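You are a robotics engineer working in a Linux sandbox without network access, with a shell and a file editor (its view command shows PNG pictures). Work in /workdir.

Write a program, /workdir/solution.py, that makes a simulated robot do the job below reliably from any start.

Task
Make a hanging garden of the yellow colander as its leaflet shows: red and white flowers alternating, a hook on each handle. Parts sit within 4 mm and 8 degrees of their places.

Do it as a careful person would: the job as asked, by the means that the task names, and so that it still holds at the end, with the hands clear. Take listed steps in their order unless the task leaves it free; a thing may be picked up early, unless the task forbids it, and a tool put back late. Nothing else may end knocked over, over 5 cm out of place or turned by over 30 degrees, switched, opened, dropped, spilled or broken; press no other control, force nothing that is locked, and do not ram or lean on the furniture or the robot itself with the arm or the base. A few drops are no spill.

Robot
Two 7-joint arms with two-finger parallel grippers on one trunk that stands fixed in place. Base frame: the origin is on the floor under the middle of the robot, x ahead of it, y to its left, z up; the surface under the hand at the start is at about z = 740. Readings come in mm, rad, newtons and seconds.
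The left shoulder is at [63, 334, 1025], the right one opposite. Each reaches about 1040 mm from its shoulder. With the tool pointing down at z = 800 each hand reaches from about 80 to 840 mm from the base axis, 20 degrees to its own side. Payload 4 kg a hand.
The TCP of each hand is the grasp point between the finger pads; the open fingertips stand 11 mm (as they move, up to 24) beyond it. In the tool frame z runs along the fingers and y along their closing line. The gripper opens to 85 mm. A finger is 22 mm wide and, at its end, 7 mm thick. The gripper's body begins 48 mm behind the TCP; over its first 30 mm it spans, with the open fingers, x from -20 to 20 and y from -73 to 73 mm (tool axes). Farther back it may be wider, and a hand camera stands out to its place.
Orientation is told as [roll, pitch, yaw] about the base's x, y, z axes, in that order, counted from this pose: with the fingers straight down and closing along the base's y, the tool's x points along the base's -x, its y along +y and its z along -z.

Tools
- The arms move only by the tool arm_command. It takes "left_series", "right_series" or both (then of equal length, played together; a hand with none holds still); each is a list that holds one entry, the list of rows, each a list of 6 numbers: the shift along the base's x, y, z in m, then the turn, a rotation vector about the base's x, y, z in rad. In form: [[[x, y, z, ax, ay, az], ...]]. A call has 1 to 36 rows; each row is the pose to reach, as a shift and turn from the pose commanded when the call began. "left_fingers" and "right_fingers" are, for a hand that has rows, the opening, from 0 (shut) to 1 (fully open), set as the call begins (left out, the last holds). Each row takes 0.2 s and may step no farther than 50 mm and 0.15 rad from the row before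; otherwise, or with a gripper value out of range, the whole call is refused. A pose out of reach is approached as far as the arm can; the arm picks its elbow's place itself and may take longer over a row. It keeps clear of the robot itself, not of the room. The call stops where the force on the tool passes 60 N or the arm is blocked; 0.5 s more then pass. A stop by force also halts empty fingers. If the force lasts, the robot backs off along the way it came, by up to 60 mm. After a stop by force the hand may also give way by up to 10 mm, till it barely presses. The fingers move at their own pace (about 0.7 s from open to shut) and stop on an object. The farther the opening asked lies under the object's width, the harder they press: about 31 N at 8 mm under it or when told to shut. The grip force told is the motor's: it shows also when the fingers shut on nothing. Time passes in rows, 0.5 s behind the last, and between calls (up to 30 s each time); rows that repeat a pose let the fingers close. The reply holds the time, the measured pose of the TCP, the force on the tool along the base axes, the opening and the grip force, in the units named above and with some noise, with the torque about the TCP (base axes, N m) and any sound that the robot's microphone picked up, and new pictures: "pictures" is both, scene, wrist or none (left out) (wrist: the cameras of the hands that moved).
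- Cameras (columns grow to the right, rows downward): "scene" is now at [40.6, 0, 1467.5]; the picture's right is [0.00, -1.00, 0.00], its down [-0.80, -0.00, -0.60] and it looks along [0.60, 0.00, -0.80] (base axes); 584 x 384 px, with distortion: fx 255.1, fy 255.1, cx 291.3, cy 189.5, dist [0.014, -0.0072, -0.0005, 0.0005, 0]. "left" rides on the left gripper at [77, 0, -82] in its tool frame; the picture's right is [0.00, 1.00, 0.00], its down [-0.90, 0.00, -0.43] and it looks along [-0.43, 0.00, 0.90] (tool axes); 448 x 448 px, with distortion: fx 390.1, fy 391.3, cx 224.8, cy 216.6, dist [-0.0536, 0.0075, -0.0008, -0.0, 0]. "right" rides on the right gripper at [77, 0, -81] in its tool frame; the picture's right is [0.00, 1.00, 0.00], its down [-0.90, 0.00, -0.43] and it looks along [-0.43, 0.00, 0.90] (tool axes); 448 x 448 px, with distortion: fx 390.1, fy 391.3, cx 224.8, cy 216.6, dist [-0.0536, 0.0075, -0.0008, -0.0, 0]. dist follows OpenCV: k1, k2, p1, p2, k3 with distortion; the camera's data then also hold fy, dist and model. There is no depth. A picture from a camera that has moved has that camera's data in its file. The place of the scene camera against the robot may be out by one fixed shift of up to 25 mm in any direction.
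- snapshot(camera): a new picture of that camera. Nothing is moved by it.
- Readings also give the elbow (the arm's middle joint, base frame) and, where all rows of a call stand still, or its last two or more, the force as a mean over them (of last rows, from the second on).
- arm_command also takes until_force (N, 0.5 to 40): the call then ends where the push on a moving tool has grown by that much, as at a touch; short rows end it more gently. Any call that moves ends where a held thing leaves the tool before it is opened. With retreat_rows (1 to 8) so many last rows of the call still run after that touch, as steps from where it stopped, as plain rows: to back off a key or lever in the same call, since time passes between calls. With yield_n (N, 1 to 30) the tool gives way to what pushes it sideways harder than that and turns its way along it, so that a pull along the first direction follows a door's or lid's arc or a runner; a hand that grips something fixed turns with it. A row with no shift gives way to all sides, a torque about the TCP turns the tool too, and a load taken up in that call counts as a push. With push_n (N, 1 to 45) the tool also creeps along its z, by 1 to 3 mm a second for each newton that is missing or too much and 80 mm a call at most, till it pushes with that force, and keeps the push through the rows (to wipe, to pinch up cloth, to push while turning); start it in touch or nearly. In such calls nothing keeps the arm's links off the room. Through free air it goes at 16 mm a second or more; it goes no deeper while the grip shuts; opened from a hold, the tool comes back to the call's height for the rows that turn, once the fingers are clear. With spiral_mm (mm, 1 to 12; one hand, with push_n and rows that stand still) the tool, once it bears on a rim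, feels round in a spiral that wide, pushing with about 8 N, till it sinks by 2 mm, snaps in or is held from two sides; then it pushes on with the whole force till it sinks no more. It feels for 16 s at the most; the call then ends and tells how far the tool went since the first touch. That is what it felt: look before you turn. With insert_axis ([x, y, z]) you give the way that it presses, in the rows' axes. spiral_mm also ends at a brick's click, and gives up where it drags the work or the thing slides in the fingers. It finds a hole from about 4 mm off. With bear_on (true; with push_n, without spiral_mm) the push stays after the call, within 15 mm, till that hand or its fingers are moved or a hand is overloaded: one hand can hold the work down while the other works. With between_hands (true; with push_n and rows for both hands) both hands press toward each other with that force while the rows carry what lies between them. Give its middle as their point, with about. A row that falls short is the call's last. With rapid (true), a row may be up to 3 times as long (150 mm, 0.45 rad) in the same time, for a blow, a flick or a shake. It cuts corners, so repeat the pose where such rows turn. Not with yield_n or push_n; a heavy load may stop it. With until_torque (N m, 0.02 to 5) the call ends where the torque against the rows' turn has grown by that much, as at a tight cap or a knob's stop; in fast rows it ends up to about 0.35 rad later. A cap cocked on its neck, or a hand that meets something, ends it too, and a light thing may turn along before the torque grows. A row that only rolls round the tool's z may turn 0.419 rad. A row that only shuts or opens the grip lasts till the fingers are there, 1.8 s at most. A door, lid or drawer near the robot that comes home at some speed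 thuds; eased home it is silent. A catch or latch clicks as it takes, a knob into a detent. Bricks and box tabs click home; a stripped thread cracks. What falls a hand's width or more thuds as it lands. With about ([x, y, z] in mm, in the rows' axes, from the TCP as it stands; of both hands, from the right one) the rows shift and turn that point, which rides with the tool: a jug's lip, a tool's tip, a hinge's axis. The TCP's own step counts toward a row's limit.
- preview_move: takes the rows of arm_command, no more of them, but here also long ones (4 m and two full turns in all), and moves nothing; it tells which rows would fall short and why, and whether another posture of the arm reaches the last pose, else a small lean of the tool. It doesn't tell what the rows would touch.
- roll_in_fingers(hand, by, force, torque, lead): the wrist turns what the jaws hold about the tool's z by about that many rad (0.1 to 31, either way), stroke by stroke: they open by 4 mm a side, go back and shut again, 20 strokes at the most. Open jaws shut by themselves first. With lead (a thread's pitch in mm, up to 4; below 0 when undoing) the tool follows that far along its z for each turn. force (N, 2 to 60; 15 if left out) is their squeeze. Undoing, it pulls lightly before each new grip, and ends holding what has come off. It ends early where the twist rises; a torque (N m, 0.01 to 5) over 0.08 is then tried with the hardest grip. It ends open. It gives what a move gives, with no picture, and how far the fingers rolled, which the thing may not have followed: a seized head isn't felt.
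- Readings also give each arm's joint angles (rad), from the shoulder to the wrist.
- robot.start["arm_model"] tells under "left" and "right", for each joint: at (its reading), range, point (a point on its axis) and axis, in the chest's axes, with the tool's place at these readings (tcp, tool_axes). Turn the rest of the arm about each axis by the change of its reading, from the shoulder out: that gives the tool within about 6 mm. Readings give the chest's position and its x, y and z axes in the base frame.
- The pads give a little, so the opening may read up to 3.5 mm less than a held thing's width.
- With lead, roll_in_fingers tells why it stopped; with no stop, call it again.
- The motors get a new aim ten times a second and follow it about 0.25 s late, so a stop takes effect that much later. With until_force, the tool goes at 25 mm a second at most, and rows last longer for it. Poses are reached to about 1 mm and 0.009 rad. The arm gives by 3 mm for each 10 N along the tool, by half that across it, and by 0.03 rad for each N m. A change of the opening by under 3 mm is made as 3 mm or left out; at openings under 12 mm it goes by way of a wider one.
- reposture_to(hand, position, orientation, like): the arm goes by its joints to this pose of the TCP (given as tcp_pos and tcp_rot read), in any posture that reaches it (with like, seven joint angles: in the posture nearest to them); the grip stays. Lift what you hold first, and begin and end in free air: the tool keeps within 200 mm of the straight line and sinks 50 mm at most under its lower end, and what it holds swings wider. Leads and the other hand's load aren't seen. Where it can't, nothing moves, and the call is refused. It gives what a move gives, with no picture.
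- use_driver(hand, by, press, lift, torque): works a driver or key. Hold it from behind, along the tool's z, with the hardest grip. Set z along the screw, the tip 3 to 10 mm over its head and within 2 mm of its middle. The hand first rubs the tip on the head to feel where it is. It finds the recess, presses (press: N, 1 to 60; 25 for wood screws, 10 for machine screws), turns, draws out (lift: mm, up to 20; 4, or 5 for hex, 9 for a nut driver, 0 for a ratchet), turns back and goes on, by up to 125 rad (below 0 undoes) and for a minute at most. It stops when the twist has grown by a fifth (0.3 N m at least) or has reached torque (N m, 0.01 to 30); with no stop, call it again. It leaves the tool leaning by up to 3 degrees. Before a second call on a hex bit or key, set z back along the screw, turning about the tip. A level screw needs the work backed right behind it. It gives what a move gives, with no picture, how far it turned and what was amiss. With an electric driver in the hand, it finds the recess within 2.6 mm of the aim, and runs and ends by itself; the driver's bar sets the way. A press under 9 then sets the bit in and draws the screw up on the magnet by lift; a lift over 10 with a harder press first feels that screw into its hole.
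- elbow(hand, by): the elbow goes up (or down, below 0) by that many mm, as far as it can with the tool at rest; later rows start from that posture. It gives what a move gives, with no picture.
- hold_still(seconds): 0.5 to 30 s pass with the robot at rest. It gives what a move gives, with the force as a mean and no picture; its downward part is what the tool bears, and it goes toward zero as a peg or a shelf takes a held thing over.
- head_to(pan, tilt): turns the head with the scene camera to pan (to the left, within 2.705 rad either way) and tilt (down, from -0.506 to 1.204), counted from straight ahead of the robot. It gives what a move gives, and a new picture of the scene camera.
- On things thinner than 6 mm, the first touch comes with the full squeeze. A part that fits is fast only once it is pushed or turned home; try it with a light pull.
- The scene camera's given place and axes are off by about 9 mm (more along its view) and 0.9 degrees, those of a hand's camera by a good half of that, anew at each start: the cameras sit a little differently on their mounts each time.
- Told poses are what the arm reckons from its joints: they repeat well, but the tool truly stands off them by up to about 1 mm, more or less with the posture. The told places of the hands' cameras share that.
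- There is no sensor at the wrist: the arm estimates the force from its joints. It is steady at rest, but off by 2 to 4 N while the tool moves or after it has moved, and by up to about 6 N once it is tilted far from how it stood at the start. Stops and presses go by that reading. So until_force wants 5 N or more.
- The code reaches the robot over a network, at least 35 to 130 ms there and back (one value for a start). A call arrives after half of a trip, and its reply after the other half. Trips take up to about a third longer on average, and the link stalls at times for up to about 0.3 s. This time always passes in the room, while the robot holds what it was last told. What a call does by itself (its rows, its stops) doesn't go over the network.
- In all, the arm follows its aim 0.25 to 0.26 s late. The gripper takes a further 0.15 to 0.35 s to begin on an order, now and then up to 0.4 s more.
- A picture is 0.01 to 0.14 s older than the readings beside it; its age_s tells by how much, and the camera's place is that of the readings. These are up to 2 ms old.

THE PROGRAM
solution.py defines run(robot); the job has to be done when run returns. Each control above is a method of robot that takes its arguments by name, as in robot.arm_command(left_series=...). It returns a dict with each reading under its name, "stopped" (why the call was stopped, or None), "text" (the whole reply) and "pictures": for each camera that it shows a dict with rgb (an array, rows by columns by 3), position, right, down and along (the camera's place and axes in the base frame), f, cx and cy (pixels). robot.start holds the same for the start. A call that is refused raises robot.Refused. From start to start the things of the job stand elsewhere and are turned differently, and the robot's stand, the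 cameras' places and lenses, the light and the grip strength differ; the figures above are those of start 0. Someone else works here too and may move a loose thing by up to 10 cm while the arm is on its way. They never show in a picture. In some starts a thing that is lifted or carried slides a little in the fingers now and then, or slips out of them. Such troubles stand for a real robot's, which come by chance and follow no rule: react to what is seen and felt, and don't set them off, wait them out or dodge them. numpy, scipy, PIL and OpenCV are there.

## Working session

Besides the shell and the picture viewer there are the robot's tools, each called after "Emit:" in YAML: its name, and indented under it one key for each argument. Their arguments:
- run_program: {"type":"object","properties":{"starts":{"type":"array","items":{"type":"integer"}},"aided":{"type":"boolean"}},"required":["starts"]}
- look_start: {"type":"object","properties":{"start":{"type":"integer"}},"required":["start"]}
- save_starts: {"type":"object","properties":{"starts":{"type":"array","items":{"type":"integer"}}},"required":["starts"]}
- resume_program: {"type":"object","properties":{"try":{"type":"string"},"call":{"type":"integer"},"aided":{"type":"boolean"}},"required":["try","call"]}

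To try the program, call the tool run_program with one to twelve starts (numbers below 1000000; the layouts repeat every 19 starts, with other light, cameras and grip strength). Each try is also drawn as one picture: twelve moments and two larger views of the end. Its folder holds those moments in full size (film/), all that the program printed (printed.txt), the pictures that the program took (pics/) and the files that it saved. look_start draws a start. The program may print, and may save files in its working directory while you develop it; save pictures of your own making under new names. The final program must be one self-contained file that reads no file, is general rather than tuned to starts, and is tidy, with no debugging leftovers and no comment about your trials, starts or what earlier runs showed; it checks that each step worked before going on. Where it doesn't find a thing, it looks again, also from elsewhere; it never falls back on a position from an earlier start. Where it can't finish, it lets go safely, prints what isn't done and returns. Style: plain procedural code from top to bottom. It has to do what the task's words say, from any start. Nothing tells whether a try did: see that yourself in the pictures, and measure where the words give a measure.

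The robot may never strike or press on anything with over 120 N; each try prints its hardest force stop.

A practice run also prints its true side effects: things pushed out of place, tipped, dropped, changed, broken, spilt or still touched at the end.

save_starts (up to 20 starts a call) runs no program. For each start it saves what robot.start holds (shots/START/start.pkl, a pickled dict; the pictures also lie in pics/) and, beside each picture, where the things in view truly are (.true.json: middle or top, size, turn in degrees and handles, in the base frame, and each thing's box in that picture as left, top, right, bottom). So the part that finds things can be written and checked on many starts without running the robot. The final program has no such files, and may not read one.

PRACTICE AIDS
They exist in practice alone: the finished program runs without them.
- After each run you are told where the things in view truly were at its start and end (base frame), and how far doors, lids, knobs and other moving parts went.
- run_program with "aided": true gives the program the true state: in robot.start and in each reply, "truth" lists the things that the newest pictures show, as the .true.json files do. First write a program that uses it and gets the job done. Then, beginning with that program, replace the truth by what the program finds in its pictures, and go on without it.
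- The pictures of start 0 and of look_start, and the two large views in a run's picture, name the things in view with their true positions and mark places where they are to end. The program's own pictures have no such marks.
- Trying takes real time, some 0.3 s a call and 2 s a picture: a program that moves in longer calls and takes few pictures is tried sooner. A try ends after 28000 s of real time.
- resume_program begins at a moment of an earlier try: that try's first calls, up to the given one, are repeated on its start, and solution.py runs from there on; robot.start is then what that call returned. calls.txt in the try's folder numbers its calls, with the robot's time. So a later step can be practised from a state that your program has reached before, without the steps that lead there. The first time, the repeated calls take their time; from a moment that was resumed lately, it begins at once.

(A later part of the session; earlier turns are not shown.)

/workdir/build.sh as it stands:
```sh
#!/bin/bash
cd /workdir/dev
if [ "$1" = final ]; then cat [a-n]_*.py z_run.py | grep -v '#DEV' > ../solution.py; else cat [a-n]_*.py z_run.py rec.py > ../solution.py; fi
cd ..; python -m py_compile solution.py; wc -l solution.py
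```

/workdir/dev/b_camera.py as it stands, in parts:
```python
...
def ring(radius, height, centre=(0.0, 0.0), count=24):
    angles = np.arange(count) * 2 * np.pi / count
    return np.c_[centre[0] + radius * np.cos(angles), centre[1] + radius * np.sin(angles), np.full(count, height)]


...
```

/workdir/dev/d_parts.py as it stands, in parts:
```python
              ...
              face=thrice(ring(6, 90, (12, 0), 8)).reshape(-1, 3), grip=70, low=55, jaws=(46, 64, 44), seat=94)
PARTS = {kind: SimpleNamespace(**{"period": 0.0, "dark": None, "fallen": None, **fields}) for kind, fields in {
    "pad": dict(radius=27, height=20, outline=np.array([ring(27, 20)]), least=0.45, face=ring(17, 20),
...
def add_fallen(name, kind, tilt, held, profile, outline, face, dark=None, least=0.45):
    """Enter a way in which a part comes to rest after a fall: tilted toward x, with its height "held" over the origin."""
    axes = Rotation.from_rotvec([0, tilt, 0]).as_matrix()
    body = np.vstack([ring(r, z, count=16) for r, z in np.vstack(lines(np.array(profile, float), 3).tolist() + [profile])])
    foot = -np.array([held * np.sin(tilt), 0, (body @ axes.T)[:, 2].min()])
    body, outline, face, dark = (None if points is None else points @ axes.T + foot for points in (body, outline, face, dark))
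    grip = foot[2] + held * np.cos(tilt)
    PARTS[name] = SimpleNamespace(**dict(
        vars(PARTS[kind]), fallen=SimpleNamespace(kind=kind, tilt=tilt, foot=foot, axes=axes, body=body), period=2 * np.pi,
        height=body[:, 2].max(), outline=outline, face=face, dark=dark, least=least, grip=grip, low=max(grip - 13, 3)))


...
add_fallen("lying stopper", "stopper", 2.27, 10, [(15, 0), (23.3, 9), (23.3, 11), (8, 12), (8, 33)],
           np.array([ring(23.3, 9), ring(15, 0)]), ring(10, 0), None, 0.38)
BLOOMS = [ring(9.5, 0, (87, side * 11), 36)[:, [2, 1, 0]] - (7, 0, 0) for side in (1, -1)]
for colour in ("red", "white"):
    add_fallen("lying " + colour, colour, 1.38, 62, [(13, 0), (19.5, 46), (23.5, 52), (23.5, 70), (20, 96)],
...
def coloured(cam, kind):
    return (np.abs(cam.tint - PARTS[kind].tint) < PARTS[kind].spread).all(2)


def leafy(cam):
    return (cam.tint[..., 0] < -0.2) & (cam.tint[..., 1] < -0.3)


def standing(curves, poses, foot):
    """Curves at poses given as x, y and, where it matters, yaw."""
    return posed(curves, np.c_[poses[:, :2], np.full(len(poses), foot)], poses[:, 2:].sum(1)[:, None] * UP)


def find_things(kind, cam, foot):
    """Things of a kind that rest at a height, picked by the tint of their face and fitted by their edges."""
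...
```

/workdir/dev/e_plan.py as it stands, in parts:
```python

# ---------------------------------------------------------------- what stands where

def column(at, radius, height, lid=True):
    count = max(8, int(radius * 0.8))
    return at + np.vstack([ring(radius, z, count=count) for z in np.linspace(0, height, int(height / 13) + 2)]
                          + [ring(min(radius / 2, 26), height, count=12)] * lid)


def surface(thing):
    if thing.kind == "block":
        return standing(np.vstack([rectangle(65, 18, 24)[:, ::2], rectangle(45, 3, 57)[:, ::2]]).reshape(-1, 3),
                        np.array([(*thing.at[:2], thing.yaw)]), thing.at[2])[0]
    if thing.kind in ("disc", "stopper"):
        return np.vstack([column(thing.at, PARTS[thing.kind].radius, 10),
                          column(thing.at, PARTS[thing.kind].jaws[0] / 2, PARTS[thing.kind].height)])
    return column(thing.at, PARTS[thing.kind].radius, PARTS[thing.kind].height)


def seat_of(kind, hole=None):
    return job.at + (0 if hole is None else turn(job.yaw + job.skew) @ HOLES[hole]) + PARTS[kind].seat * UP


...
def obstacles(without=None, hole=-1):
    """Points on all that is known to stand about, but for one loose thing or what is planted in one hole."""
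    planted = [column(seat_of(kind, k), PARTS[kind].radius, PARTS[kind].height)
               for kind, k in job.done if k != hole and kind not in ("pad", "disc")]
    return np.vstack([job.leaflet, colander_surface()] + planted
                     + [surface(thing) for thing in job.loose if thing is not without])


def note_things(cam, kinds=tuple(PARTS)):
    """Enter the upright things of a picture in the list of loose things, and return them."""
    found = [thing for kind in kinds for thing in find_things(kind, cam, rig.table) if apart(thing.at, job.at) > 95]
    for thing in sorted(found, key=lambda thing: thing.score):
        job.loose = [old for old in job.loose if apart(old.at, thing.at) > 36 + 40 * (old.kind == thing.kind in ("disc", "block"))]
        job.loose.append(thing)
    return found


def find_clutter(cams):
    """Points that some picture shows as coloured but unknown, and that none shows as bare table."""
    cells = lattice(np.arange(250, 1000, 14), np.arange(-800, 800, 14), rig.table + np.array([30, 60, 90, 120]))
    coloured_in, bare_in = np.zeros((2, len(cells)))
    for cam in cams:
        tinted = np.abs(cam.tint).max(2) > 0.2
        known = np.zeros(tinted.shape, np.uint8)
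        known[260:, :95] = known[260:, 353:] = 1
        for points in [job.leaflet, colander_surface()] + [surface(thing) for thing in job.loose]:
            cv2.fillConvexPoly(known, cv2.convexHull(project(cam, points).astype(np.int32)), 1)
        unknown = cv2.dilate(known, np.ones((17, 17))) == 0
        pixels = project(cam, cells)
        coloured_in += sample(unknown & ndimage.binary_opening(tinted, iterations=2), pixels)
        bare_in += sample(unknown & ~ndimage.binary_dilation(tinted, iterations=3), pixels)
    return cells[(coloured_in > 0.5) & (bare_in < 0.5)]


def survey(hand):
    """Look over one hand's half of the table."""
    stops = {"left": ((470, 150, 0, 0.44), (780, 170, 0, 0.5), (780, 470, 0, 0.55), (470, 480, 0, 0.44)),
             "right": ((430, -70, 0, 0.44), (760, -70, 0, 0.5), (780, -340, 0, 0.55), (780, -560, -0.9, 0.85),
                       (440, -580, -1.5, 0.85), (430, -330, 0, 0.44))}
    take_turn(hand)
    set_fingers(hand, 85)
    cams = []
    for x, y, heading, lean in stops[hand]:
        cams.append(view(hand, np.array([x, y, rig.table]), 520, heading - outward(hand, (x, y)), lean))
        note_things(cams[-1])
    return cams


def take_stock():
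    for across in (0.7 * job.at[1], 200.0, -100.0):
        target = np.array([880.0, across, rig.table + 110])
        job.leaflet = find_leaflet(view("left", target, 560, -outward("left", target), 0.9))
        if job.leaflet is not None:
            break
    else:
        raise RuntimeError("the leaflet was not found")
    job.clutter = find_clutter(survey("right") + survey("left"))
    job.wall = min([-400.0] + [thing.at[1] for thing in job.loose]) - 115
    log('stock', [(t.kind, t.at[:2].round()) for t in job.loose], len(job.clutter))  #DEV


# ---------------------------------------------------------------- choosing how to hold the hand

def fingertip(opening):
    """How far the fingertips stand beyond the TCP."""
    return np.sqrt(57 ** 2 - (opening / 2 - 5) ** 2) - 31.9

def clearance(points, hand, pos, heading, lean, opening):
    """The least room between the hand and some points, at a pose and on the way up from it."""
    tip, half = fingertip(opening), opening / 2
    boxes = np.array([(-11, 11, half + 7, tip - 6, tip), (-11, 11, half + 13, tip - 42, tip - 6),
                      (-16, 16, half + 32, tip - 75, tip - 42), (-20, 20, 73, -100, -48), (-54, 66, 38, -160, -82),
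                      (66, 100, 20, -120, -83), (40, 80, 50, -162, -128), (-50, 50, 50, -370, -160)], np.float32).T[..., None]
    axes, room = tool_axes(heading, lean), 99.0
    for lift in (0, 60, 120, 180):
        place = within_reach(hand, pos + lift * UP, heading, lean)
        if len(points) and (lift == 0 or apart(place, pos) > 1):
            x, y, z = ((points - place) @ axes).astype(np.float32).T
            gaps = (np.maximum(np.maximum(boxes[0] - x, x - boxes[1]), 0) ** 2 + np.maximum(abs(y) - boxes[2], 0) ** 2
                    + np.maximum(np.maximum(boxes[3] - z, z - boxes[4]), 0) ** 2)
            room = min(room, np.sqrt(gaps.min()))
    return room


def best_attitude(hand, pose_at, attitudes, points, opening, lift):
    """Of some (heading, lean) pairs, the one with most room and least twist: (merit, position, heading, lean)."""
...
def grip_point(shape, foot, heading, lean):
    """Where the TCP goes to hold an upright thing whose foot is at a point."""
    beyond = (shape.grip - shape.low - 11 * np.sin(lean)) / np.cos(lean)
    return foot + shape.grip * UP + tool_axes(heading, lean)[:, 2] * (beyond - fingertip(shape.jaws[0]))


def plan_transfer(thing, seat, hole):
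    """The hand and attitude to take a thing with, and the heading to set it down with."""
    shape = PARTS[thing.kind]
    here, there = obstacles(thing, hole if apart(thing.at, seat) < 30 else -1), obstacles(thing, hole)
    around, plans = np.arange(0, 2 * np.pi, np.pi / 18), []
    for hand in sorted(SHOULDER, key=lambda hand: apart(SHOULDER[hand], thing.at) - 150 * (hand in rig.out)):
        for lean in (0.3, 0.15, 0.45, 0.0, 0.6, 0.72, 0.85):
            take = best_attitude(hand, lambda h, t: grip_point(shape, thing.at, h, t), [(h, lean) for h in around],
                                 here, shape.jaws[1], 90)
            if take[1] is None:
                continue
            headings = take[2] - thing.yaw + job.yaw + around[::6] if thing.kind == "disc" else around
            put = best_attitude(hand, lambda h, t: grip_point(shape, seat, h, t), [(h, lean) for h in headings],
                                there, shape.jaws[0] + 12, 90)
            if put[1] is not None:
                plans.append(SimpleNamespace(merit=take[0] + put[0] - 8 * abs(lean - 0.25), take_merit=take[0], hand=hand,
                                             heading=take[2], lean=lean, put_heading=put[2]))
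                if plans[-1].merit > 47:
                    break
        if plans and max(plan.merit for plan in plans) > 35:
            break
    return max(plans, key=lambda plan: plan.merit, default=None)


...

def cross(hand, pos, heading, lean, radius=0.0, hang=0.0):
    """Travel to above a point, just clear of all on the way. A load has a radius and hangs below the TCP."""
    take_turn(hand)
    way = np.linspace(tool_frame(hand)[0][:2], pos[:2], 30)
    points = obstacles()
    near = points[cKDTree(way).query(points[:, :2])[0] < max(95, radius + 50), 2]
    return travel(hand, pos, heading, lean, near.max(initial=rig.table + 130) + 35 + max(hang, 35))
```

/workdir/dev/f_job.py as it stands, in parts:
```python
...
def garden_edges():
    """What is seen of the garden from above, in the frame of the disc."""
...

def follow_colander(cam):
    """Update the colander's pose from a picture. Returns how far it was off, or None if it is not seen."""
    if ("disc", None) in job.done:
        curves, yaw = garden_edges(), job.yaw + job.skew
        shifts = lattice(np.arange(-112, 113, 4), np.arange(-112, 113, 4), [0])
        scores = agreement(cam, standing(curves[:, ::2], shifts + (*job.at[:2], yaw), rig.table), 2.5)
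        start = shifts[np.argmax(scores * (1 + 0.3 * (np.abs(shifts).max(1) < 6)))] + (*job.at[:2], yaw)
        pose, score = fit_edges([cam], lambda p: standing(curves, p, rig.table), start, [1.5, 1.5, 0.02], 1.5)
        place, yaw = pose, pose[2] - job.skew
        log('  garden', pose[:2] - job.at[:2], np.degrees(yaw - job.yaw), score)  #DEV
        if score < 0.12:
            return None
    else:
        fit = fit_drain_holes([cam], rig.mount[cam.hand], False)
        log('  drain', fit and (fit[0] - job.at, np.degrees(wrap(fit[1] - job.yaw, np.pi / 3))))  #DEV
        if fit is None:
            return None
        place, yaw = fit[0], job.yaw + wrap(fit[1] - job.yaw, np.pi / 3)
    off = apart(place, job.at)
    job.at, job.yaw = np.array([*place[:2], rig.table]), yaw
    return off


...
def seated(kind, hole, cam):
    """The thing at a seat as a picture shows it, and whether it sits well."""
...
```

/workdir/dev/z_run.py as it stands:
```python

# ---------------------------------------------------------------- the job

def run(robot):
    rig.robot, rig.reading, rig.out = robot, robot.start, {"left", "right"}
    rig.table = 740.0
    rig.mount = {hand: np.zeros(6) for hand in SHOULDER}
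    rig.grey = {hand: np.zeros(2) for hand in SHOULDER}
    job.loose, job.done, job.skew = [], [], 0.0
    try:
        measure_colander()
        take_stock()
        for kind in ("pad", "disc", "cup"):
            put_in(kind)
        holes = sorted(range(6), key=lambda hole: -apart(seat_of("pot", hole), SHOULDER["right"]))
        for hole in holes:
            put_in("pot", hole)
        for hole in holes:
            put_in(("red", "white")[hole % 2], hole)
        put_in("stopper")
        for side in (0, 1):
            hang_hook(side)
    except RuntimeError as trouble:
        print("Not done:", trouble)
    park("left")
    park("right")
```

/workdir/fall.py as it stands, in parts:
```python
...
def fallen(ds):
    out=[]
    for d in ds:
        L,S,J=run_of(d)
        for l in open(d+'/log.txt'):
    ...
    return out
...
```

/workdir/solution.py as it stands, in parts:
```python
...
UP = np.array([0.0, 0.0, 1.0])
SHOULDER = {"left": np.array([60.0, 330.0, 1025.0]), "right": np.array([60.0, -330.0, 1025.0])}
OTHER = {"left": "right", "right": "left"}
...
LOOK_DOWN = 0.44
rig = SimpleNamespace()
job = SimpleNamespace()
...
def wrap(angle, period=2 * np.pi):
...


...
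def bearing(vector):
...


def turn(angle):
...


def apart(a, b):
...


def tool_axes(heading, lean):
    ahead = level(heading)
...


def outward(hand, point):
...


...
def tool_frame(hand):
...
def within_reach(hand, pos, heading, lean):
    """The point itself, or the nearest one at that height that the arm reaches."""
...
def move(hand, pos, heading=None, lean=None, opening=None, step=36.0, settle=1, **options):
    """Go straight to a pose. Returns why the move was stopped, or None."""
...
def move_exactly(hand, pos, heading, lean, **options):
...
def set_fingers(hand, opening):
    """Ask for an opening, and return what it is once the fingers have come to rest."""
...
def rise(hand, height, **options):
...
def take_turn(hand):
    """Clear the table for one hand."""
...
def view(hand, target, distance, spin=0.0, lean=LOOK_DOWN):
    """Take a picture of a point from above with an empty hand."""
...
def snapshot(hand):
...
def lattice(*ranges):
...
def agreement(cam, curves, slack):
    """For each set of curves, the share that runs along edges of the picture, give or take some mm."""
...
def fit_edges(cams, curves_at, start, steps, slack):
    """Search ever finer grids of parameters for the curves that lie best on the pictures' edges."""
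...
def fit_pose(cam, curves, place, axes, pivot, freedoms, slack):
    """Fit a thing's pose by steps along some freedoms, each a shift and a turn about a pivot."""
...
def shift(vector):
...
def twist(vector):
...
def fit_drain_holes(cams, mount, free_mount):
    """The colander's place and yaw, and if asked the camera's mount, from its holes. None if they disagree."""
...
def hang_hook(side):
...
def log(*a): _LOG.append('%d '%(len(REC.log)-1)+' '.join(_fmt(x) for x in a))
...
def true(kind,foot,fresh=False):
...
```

```bash
cd /workdir; cp dev/f_job.py /tmp/f_job_old.py; python - <<'E'
s=open('dev/d_parts.py').read()
s=s.replace('"fallen": None, **fields}','"fallen": None, "part": kind, **fields}')
s=s.replace("fallen=SimpleNamespace(kind=kind, tilt=tilt, foot=foot, axes=axes, body=body)","fallen=SimpleNamespace(tilt=tilt, foot=foot, axes=axes, body=body)")
s=s.replace('''PARTS = {kind''','''NEEDED = {"pad": 1, "disc": 1, "cup": 1, "pot": 6, "red": 3, "white": 3, "stopper": 1, "block": 1}
PARTS = {kind''')
open('dev/d_parts.py','w').write(s)

s=open('dev/e_plan.py').read()
s=s.replace('''def surface(thing):
    if thing.kind == "block":''','''def surface(thing):
    if PARTS[thing.kind].fallen:
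        return thing.at + PARTS[thing.kind].fallen.body @ turn(thing.yaw).T
    if thing.kind == "block":''')
old=s[s.index("def note_things"):s.index("def find_clutter")]
new='''def note_things(cam, missing=None):
    """Enter the upright things of a picture, and fallen ones of a missing part, as loose things. Returns them."""
    found = [thing for kind in NEEDED for thing in find_things(kind, cam, rig.table) if apart(thing.at, job.at) > 95]
    found += [thing for kind, shape in PARTS.items() if shape.fallen and shape.part == missing
              for thing in find_things(kind, cam, rig.table)
              if apart(thing.at, job.at) > 95 and all(apart(thing.at, other.at) > 36 for other in found)]
    for thing in sorted(found, key=lambda thing: thing.score - PARTS[thing.kind].least):
        job.loose = [old for old in job.loose if apart(old.at, thing.at) > 36 + 40 * (old.kind == thing.kind in ("disc", "block"))]
        job.loose.append(thing)
    return [thing for thing in found if any(thing is other for other in job.loose)]


def loose(part):
    return [thing for thing in job.loose if PARTS[thing.kind].part == part]


def forget(thing):
    job.loose = [other for other in job.loose if other is not thing]


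'''
s=s.replace(old,new)
old=s[s.index("def survey"):s.index("def take_stock")]
new='''def survey(hand, x, y, heading, lean, missing=None):
    take_turn(hand)
    if rig.reading[hand + "_opening"] < 60:
        set_fingers(hand, 85)
    cam = view(hand, np.array([x, y, rig.table]), 520, heading - outward(hand, (x, y)), lean)
    note_things(cam, missing)
    return cam


def look_for(part, near):
    """Look round a point and then over the table, till as many of a part are known as are still needed."""
    hand = min(SHOULDER, key=lambda hand: apart(SHOULDER[hand], near) - 150 * (hand in rig.out))
    x, y = np.clip(near[:2], (380, job.wall + 150), (780, 500))
    for stop in [(hand, x, y, outward(hand, (x, y)), LOOK_DOWN)] + sorted(SURVEY + CORNERS, key=lambda stop: apart(stop[1:], near)):
        if len(loose(part)) + sum(kind == part for kind, _ in job.done) < NEEDED[part]:
            survey(*stop, missing=part)
            log('  looked', stop, [(t.kind, t.at[:2], t.score) for t in loose(part)])  #DEV


'''
s=s.replace(old,new)
s=s.replace('''find_clutter(survey("right") + survey("left"))''','''find_clutter([survey(*stop) for stop in SURVEY])''')
s=s.replace('''# ---------------------------------------------------------------- what stands where
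''','''# ---------------------------------------------------------------- what stands where

# Views that cover the table, each as hand, x, y, heading and lean.
SURVEY = [("right", 430, -70, 0, 0.44), ("right", 760, -70, 0, 0.5), ("right", 780, -340, 0, 0.55),
          ("right", 780, -560, -0.9, 0.85), ("right", 440, -580, -1.5, 0.85), ("right", 430, -330, 0, 0.44),
          ("left", 470, 150, 0, 0.44), ("left", 780, 170, 0, 0.5), ("left", 780, 470, 0, 0.55), ("left", 470, 480, 0, 0.44)]
CORNERS = [("right", 640, -250, 0.7, 0.44), ("right", 300, -200, 1.2, 0.3), ("left", 640, 300, -0.7, 0.44),
           ("left", 300, 200, -1.2, 0.3)]

''')
# table clearance
s=s.replace('''    axes, room = tool_axes(heading, lean), 99.0
''','''    axes = tool_axes(heading, lean)
    room = 6 + pos[2] - rig.table + ((boxes[:2, 2:] * axes[2, 0]).min(0) + (boxes[3:, 2:] * axes[2, 2]).min(0)).min()
''')
old=s[s.index("def plan_transfer"):s.index("def cross")]
new='''def plan_transfer(thing, seat=None, hole=-1):
    """The hand and attitude to take an upright thing with, and the heading to bring it to its seat with."""
    shape, plans = PARTS[thing.kind], []
    here, there = obstacles(thing), obstacles(thing, hole)
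    for hand in sorted(SHOULDER, key=lambda hand: apart(SHOULDER[hand], thing.at) - 150 * (hand in rig.out)):
        for lean in (0.3, 0.15, 0.45, 0.0, 0.6, 0.72, 0.85):
            take = put = best_attitude(hand, lambda h, t: grip_point(shape, thing.at, h, t), [(h, lean) for h in AROUND],
                                       there if thing.at[2] > rig.table + 20 else here, shape.jaws[1], 90)
            if take[1] is not None and seat is not None:
                headings = take[2] - thing.yaw + job.yaw + AROUND[::6] if thing.kind == "disc" else AROUND
                put = best_attitude(hand, lambda h, t: grip_point(shape, seat, h, t), [(h, lean) for h in headings],
                                    there, shape.jaws[0] + 12, 90)
            if put[1] is not None:
                plans.append(SimpleNamespace(merit=take[0] + put[0] - 8 * abs(lean - 0.25), take_merit=take[0], hand=hand,
                                             heading=take[2], lean=lean, put_heading=put[2], put_lean=lean))
                if plans[-1].merit > 47:
                    break
        if plans and max(plan.merit for plan in plans) > 35:
            break
    return max(plans, key=lambda plan: plan.merit, default=None)


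def plan_righting(thing):
    """The hand and attitude to take a fallen thing with, and the lean that rights it, or only keeps it as it lies."""
    shape, points, plans = PARTS[thing.kind], obstacles(thing), []
    for hand, side, lean in [(hand, side, lean) for hand in SHOULDER for side in (1, -1) for lean in np.arange(-0.45, 1.16, 0.1)]:
        headings = AROUND[::3] if shape.fallen.tilt > 3 else [thing.yaw + np.pi * (side < 0)]
        take = best_attitude(hand, lambda h, t: grip_point(shape, thing.at, h, t), [(h, lean) for h in headings],
                             points, shape.jaws[1], 90)
        righted = lean + side * (shape.fallen.tilt if shape.fallen.tilt < 2 else shape.fallen.tilt - 1.7)
        if take[1] is not None:
            fits = -0.5 < righted < 1.5
            plans.append(SimpleNamespace(merit=take[0] - 6 * abs(lean - 0.1) - (6 * abs(righted - 0.5) if fits else 20),
                                         take_merit=take[0], hand=hand, heading=take[2], lean=lean,
                                         put_lean=righted if fits else lean))
    return max(plans, key=lambda plan: plan.merit, default=None)


def plan_take(thing, seat=None, hole=-1):
    return plan_righting(thing) if PARTS[thing.kind].fallen else plan_transfer(thing, seat, hole)


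def free_spot(hand, radius, height, lean):
    """A bare place for a load, and how to hold the hand there with the TCP at a height: (position, heading)."""
    spots, points = lattice(np.arange(360, 700, 30), np.arange(max(job.wall + 130, -500), 480, 30), [rig.table]), obstacles()
    room = cKDTree(np.vstack([points, job.clutter])[:, :2]).query(spots[:, :2])[0] - radius
    room[np.linalg.norm(spots - job.at, axis=1) < 130] = -200
    merits = (np.minimum(room, 80) - 0.04 * np.linalg.norm((spots - tool_frame(hand)[0])[:, :2], axis=1)
              - 0.3 * np.maximum(np.linalg.norm((spots - SHOULDER[hand])[:, :2], axis=1) - 620, 0))
    best = (-np.inf, None, None)
    for k in np.argsort(-merits)[:40:2]:
        if best[0] < merits[k] + 40 and room[k] > 8:
            merit, pos, heading, _ = best_attitude(hand, lambda h, t: spots[k] + height * UP, [(h, lean) for h in AROUND], points, 75, 90)
            best = max(best, (merits[k] + 2 * merit, pos, heading), key=lambda choice: choice[0])
    return best[1:]


'''
s=s.replace(old,new)
s=s.replace('''# ---------------------------------------------------------------- choosing how to hold the hand
''','''# ---------------------------------------------------------------- choosing how to hold the hand

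AROUND = np.arange(0, 2 * np.pi, np.pi / 18)

''')
open('dev/e_plan.py','w').write(s)

s=open('dev/f_job.py').read()
head=s[:s.index("def follow_colander")]
s=head+'''def follow_colander(cam, trust=0.5):
    """Update the colander's pose from a picture. Returns how far it was off, or None if it is not seen."""
    if ("disc", None) in job.done:
        curves, yaw = garden_edges(), job.yaw + job.skew
        shifts = lattice(np.arange(-112, 113, 4), np.arange(-112, 113, 4), [0])
        scores = agreement(cam, standing(curves[:, ::2], shifts + (*job.at[:2], yaw), rig.table), 2.5)
        start = shifts[np.argmax(scores * (1 + 0.3 * (np.abs(shifts).max(1) < 6)))] + (*job.at[:2], yaw)
        place, score = fit_edges([cam], lambda p: standing(curves, p, rig.table), start, [1.5, 1.5, 0.02], 1.5)
        turned, trust = place[2] - yaw, trust * min(1.0, (score / 0.4) ** 2)
        log('  garden', place[:2] - job.at[:2], np.degrees(turned), score)  #DEV
        if score < (0.12 if apart(place, job.at) < 6 else 0.2):
            return None
    else:
        fit = fit_drain_holes([cam], rig.mount[cam.hand], np.array([*job.at, 0, 0, job.yaw]))
        log('  drain', fit and (fit[0] - job.at, np.degrees(wrap(fit[1] - job.yaw, np.pi / 3))))  #DEV
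        if fit is None:
            return None
        place, turned, trust = fit[0], wrap(fit[1] - job.yaw, np.pi / 3), 1.6 * trust
    off = apart(place, job.at)
    share = 1.0 if off > 6 else trust
    job.at, job.yaw = job.at + share * np.append(place[:2] - job.at[:2], 0), job.yaw + share * turned
    return off


def refind_colander(hand):
    """Look for the colander from higher up, with an empty hand. Returns the picture."""
    for spin in (0.0, 0.8, -0.8, 1.6, -1.6):
        cam = view(hand, job.at + 100 * UP, 400, spin)
        off = follow_colander(cam)
        if off is not None and off < 6:
            return cam
    raise RuntimeError("the colander was lost from sight")


# ---------------------------------------------------------------- taking a part and setting it down

SOFT = ("pad", "red", "white")


def nearest(things, point, limit):
    return min((thing for thing in things if apart(thing.at, point) < limit),
               key=lambda thing: apart(thing.at, point), default=None)


def pick(thing, plan):
    """Grip a loose thing and lift it. Returns it as a load, with its pose in the tool's frame, or None."""
    shape, hand, attitude = PARTS[thing.kind], plan.hand, (plan.heading, plan.lean)
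    width, opened, shut = shape.jaws
    take_turn(hand)
    set_fingers(hand, opened)
    high = grip_point(shape, thing.at, *attitude) + (190 if thing.kind == "disc" else 135 - shape.low) * UP
    if cross(hand, high, *attitude) or move(hand, within_reach(hand, high, *attitude), *attitude):
        return None
    if thing.at[2] < rig.table + 5:
        forget(thing)
        found = note_things(snapshot(hand), shape.part if shape.fallen else None)
        seen = nearest([other for other in found if other.kind == thing.kind], thing.at, 10)
        log('  seen', seen and (seen.at - thing.at, seen.score))  #DEV
        if seen is None or (shape.fallen and shape.fallen.tilt < 3 and abs(wrap(seen.yaw - thing.yaw)) > 0.15):
            return None
        thing = seen
        if clearance(obstacles(thing), hand, grip_point(shape, thing.at, *attitude), *attitude, opened) < 4 < plan.take_merit - 8:
            return None
    if move(hand, grip_point(shape, thing.at, *attitude) + (shape.height - shape.low + 14) * UP, *attitude, until_force=10):
        return None
    freedoms = [shift((1.2, 0, 0)), shift((0, 1.2, 0))] + [twist(0.03 * UP)] * (shape.period > 0)
    place, axes, score = fit_pose(snapshot(hand), shape.outline, thing.at, turn(thing.yaw), thing.at, freedoms, 1.0)
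    log('  close', place - thing.at, score, true(shape.part, place))  #DEV
    forget(thing)
    if score < 0.6 * shape.least:
        return None
    goal = grip_point(shape, place, *attitude)
    move(hand, goal + (shape.height - shape.low + 6) * UP, *attitude)
    move(hand, goal, *attitude, step=10, until_force=8)
    if tool_frame(hand)[0][2] > goal[2] + 3:
        log('  STOPPED EARLY', tool_frame(hand)[0] - goal, rig.reading["stopped"])  #DEV
        return None
    held = set_fingers(hand, shut)
    log('  grip', held, rig.reading[hand + "_gripper_force"], tool_frame(hand)[0] - goal)  #DEV
    if not (shut - 3 if shape.part in SOFT else width - 7) < held < width + 6:
        set_fingers(hand, opened)
        return None
    pos, tool = tool_frame(hand)
    job.load = SimpleNamespace(kind=thing.kind, hand=hand, foot=(place - pos) @ tool * (1, 0, 1), axes=tool.T @ axes,
                               width=held, slid=np.zeros(3))
    job.load.first_look = load_in_picture(snapshot(hand))
    move(hand, pos + 50 * UP, step=15, settle=0)
    return job.load


def load_in_picture(cam):
    """How much of a soft load's colour lies between the fingers, and the load's offset along the tool's axes."""
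    load = job.load
    shape, (pos, tool) = PARTS[load.kind], tool_frame(load.hand)
    colour = (coloured(cam, "pad") if shape.part == "pad" else leafy(cam))[200:, 160:290].sum()
    if shape.fallen or shape.part in ("red", "white"):
        return colour, np.zeros(3)
    foot = pos + tool @ load.foot
    place, _, score = fit_pose(cam, shape.outline, foot, tool @ load.axes, foot,
                               [shift(2.5 * tool[:, 0]), shift(0.6 * tool[:, 1]), shift(3 * tool[:, 2])], 1.8)
    log('  load', (place - foot) @ tool, score, true(shape.part, foot))  #DEV
    return colour, (place - foot) @ tool


def still_held(cam):
    """Whether the load is still in the fingers. Notes how far it has slid in them."""
    load = job.load
    colour, offset = load_in_picture(cam)
    if PARTS[load.kind].part in SOFT:
        log('  colour', colour, load.first_look[0], true(PARTS[load.kind].part, tool_frame(load.hand)[0] + tool_frame(load.hand)[1] @ load.foot))  #DEV
    if colour < 0.4 * load.first_look[0] if PARTS[load.kind].part in SOFT else rig.reading[load.hand + "_opening"] < load.width - 4:
        log('  LOST', load.kind, rig.reading[load.hand + "_opening"])  #DEV
        job.load = None
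        return False
    slid = offset - load.first_look[1]
    load.slid = slid * (np.linalg.norm(slid) > 2)
    return True


def let_go():
    """Open the fingers round the load, and lift the hand clear of it."""
    hand, shape = job.load.hand, PARTS[job.load.kind]
    job.load = None
    set_fingers(hand, shape.jaws[0] + (22 if shape.part in ("red", "white") else 12))
    rise(hand, tool_frame(hand)[0][2] + 80, step=20)


def lay_down(lean):
    """Put the load on a bare place of the table, with the hand at a lean, and look how it came to rest."""
    load = job.load
    shape, hand = PARTS[load.kind], load.hand
    body = shape.fallen.body if shape.fallen else np.zeros((1, 3))
    height = -((load.foot + load.slid + body @ load.axes.T) @ tool_axes(0, lean).T)[:, 2].min()
    goal, heading = free_spot(hand, shape.radius, height, lean)
    log('  lay down', goal, heading, lean)  #DEV
    if goal is None:
        raise RuntimeError("there is no room to put the %s down" % shape.part)
    cross(hand, goal, heading, lean, shape.radius, 100)
    if not still_held(snapshot(hand)):
        return
    if not move(hand, goal + 60 * UP, heading, lean, until_force=15):
        move(hand, goal + 15 * UP, heading, lean, step=15)
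        move(hand, goal - (1.5 if shape.part in SOFT else 6) * UP, heading, lean, step=6, until_force=7)
    log('  laid', tool_frame(hand)[0] - goal, rig.reading["stopped"])  #DEV
    let_go()
    look_for(shape.part, goal)


def set_in(heading, hole):
    """Carry the load to its seat, lower it till it bears and let go. False if it did not get there."""
    load = job.load
    shape, hand, sure = PARTS[load.kind], load.hand, False
    lean = np.arctan2(load.axes[0, 2], -load.axes[2, 2])
    entry = {"pad": 40, "cup": 72, "pot": 51, "red": 60, "white": 60}.get(load.kind, 20) * UP

    def aim():
        turned = heading + (load.kind == "disc") * wrap(job.yaw - bearing(tool_axes(heading, lean) @ load.axes[:, 0]), np.pi / 3)
        return seat_of(load.kind, hole) - tool_axes(turned, lean) @ (load.foot + load.slid), turned, lean

    for _ in range(6):
        stopped = cross(hand, *aim(), shape.radius, -(tool_axes(0, lean) @ load.foot)[2])
        cam = snapshot(hand)
        if not still_held(cam):
            return False
        off = None if stopped else follow_colander(cam)
        if off is None and not stopped and not sure:
            refind_colander(OTHER[hand])
            sure = True
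        elif not stopped and (off is None or off < 6):
            move_exactly(hand, aim()[0] + entry, *aim()[1:], step=20)
            cam = snapshot(hand)
            if not still_held(cam):
                return False
            if (follow_colander(cam, 0.0) or 0) < 6:
                move_exactly(hand, aim()[0] + entry, *aim()[1:], settle=0)
                move(hand, aim()[0] - 1.5 * UP, *aim()[1:], step=8, until_force=8)
                log('  down', tool_frame(hand)[0] - aim()[0], rig.reading["stopped"], rig.reading[hand + "_contact_force"])  #DEV
                if tool_frame(hand)[0][2] < aim()[0][2] + 3.5:
                    let_go()
                    return True
                rise(hand, aim()[0][2] + 90, step=12)
                break
    lay_down(lean)
    return False


def at_seat(kind, hole, cam):
    """The thing that a picture shows at a seat, or None, with how many times the allowed error it is off."""
    shape, flower = PARTS[kind], kind in ("red", "white")
    seat = seat_of(kind, hole)
    rough = nearest(find_things(kind, cam, seat[2]), seat, 25)
    if flower and not rough:
        return None
    freedoms = [shift((1.5, 0, 0)), shift((0, 1.5, 0))] + [shift(2 * UP)] * (not flower) + [twist(0.03 * UP)] * (shape.period > 0)
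    place, axes, score = fit_pose(cam, shape.outline, rough.at if rough else seat, turn(rough.yaw if rough else job.yaw), seat, freedoms, 1.2)
    skew = wrap(bearing(axes[:, 0]) - job.yaw, np.pi / 3) * (kind == "disc")
    error = max(apart(place, seat) / (7 if flower else 3), abs(place[2] - seat[2]) / 5, abs(skew) / 0.025)
    log('  seated', place - seat, np.degrees(skew), score, error, true(kind, seat))  #DEV
    if score < 0.85 * shape.least:
        return None
    return SimpleNamespace(kind=kind, at=place, yaw=bearing(axes[:, 0]), score=score, error=error, skew=skew)


def check_seat(kind, hole, hand):
    """Look at a seat from where the hand is, and from above if that does not show the part well seated."""
    cam = snapshot(hand)
    if kind != "disc":
        follow_colander(cam)
    thing = at_seat(kind, hole, cam)
    for spin in (0.0, 0.9):
        if thing is None or thing.error > 1:
            cam = view(hand, (seat_of(kind, hole) + job.at) / 2 + 60 * UP, 290, spin)
            follow_colander(cam)
            thing = at_seat(kind, hole, cam)
    return thing


def clear_the_way(thing, seat, hole):
    """Set aside the loose part that most hinders taking a thing. False if that does not help."""
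    def gain(other):
        everything = job.loose
        forget(other)
        plan = plan_take(thing, seat, hole)
        job.loose = everything
        return plan.take_merit if plan else -np.inf

    near = [(gain(other), other) for other in job.loose if 0 < apart(other.at, thing.at) < 190 and PARTS[other.kind].radius < 50]
    merit, blocker = max(near, key=lambda pair: pair[0], default=(0, None))
    plan = merit > 14 and plan_take(blocker)
    log('ASIDE', blocker, merit, plan)  #DEV
    if plan and pick(blocker, plan):
        lay_down(plan.put_lean)
    return bool(plan)


def put_in(part, hole=None):
    """Bring one part to its seat. A fallen one is stood up first, and one that sits badly is taken again."""
    near, corrections = job.at, 0
    for _ in range(12):
        look_for(part, near)
        seat = seat_of(part, hole)
        things = [thing for thing in loose(part) if thing.at[2] > rig.table + 20 or PARTS[thing.kind].fallen] or loose(part)
        plans = [(plan, thing) for plan, thing in [(plan_take(thing, seat, hole), thing) for thing in things] if plan]
        if not plans:
            raise RuntimeError("no %s was found within reach" % part)
        plan, thing = max(plans, key=lambda pair: pair[0].merit + 10 * (pair[0].hand in rig.out))
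        log(thing.kind, hole, thing.at[:2], plan.hand, np.degrees([plan.heading, getattr(plan, 'put_heading', 0)]).round(), plan.lean, plan.put_lean, plan.take_merit, plan.merit, rig.reading["time_s"])  #DEV
        near = thing.at
        if (plan.take_merit < 10 and clear_the_way(thing, seat, hole)) or not pick(thing, plan):
            continue
        if PARTS[thing.kind].fallen:
            lay_down(plan.put_lean)
        elif set_in(plan.put_heading, hole):
            near, thing = seat, check_seat(part, hole, plan.hand)
            if thing and thing.error <= 1 + 0.3 * corrections:
                job.done.append((part, hole))
                job.skew += thing.skew
                return
            corrections += 1
            job.loose += [thing] if thing else []
    raise RuntimeError("the %s could not be put in" % part)
'''
open('dev/f_job.py','w').write(s)
s=open('dev/z_run.py').read()
s=s.replace("job.loose, job.done, job.skew = [], [], 0.0","job.loose, job.done, job.skew, job.load = [], [], 0.0, None")
s=s.replace('''        for side in (0, 1):
            hang_hook(side)
''','')
open('dev/z_run.py','w').write(s)
E
./build.sh; python -m pyflakes solution.py 2>/dev/null | head; cat exp/e3.py | head -60; cat bx.sh
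```

```text
1301 solution.py
def run(robot):
    rig.robot, rig.reading, rig.out = robot, robot.start, {"left", "right"}
    rig.table = 740.0
    rig.mount = {hand: np.zeros(6) for hand in SHOULDER}
    rig.grey = {hand: np.zeros(2) for hand in SHOULDER}
    job.loose, job.done, job.skew = [], [], 0.0
    measure_colander(); take_stock()
    rng=np.random.default_rng(int(job.at[0]*10))
    def look(hand,at,kind,h):
        set_fingers(hand,85)
        for d,spin,lean in ((450,0,0.44),(300,rng.uniform(-1.5,1.5),0.44),(300,rng.uniform(-1,1),0.3)):
            cam=view(hand,at,d,spin,lean)
            T=[t for t in REC.log[-1][2].get('truth',[]) if _NAMES[kind] in t['name']]
            T=[t for t in T if not any(apart(t['centre'],o.at)<12 for o in job.loose)]
            if T:
                t=min(T,key=lambda t:apart(t['centre'],at)); 
                if d==450: log('drop',kind,h,np.array(t['centre'])-at,t['yaw'],t['tilt'],t['size'],t['foot_top_z'])
                at=np.array([*t['centre'][:2],rig.table]); log('pic',kind,t['centre'],t['yaw'],t['tilt'])
        return at
    things=[t for k in ('cup','stopper','pad') for t in job.loose if t.kind==k]+[t for t in job.loose if t.kind=='pot'][:3]+[t for t in job.loose if t.kind=='red'][:2]+[t for t in job.loose if t.kind=='white'][:2]
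    for thing in things:
        thing=nearest([t for t in job.loose if t.kind==thing.kind],thing.at,20)
        plan=thing and plan_transfer(thing,seat_of(thing.kind,0),0)
        if not plan or plan.take_merit<10: continue
        load=pick(thing,plan)
        if not load: continue
        h=rng.uniform(0,130); pos=tool_frame(plan.hand)[0]
        if h>15: move(plan.hand,within_reach(plan.hand,pos+h*UP,plan.heading,plan.lean))
        pos=tool_frame(plan.hand)[0]
        log('held',true(thing.kind,pos) if snapshot(plan.hand) else 0,rig.reading[plan.hand+'_opening'])
        move(plan.hand,within_reach(plan.hand,pos+110*UP,plan.heading,plan.lean),opening=85,step=25)
        look(plan.hand,thing.at,thing.kind,h+70)
    block,hooks=read_block("right")
    for hook in hooks:
        hand="right"; heading=unwound(hand,hook.at,hook.yaw); lean=0.0
        goal=hook_grip(hook.at,heading,lean)
        if not reaches(hand,goal+35*UP,heading,lean): continue
        set_fingers(hand,25); cross(hand,goal,heading,lean); move_exactly(hand,goal+20*UP,heading,lean); move(hand,goal,step=5,until_force=8)
        set_fingers(hand,0); h=rng.uniform(35,150); move(hand,goal+35*UP,step=8); rise(hand,goal[2]+h)
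        move(hand,within_reach(hand,tool_frame(hand)[0]+80*UP,heading,lean),opening=30,step=25)
        look(hand,hook.at*(1,1,0)+rig.table*UP,'hook',h)
    park("left"); park("right")
#!/bin/bash
cd /workdir/dev; cat [a-n]_*.py ../exp/$1.py rec.py > ../solution.py; cd ..; python -m py_compile solution.py
```

```bash
cd /workdir; python - <<'E'
s=open('dev/d_parts.py').read()
s=s.replace('''ring(10, 0), None, 0.38)
''','''ring(10, 0), None, 0.38)
PARTS["lying stopper"].jaws = (47, 64, 38)
''')
open('dev/d_parts.py','w').write(s)
s=open('dev/e_plan.py').read()
s=s.replace("side * (shape.fallen.tilt if shape.fallen.tilt < 2 else shape.fallen.tilt - 1.7)","side * (1.45 if shape.fallen.tilt > 3 else min(shape.fallen.tilt, 1.7))")
open('dev/e_plan.py','w').write(s)
E
./build.sh
cat > rs.py <<'E'
import sys,glob,re
n=sys.argv[1]; pat=sys.argv[2] if len(sys.argv)>2 else r'LOST|STOP|ASIDE|looked|lay|laid|REFUSED|seen None|lying|upturned'
for d in sorted(glob.glob('/workdir/runs/%03d_*'%int(n)),key=lambda d:int(d.split('start')[1])):
    print('==',d.split('/')[-1],'L',int(d.split('start')[1])%19)
    for l in open(d+'/log.txt'):
        if re.search(pat,l) and 'held thing left' not in l: print('  ',l.rstrip()[:int(sys.argv[3]) if len(sys.argv)>3 else 150])
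E
```

```text
1302 solution.py
```

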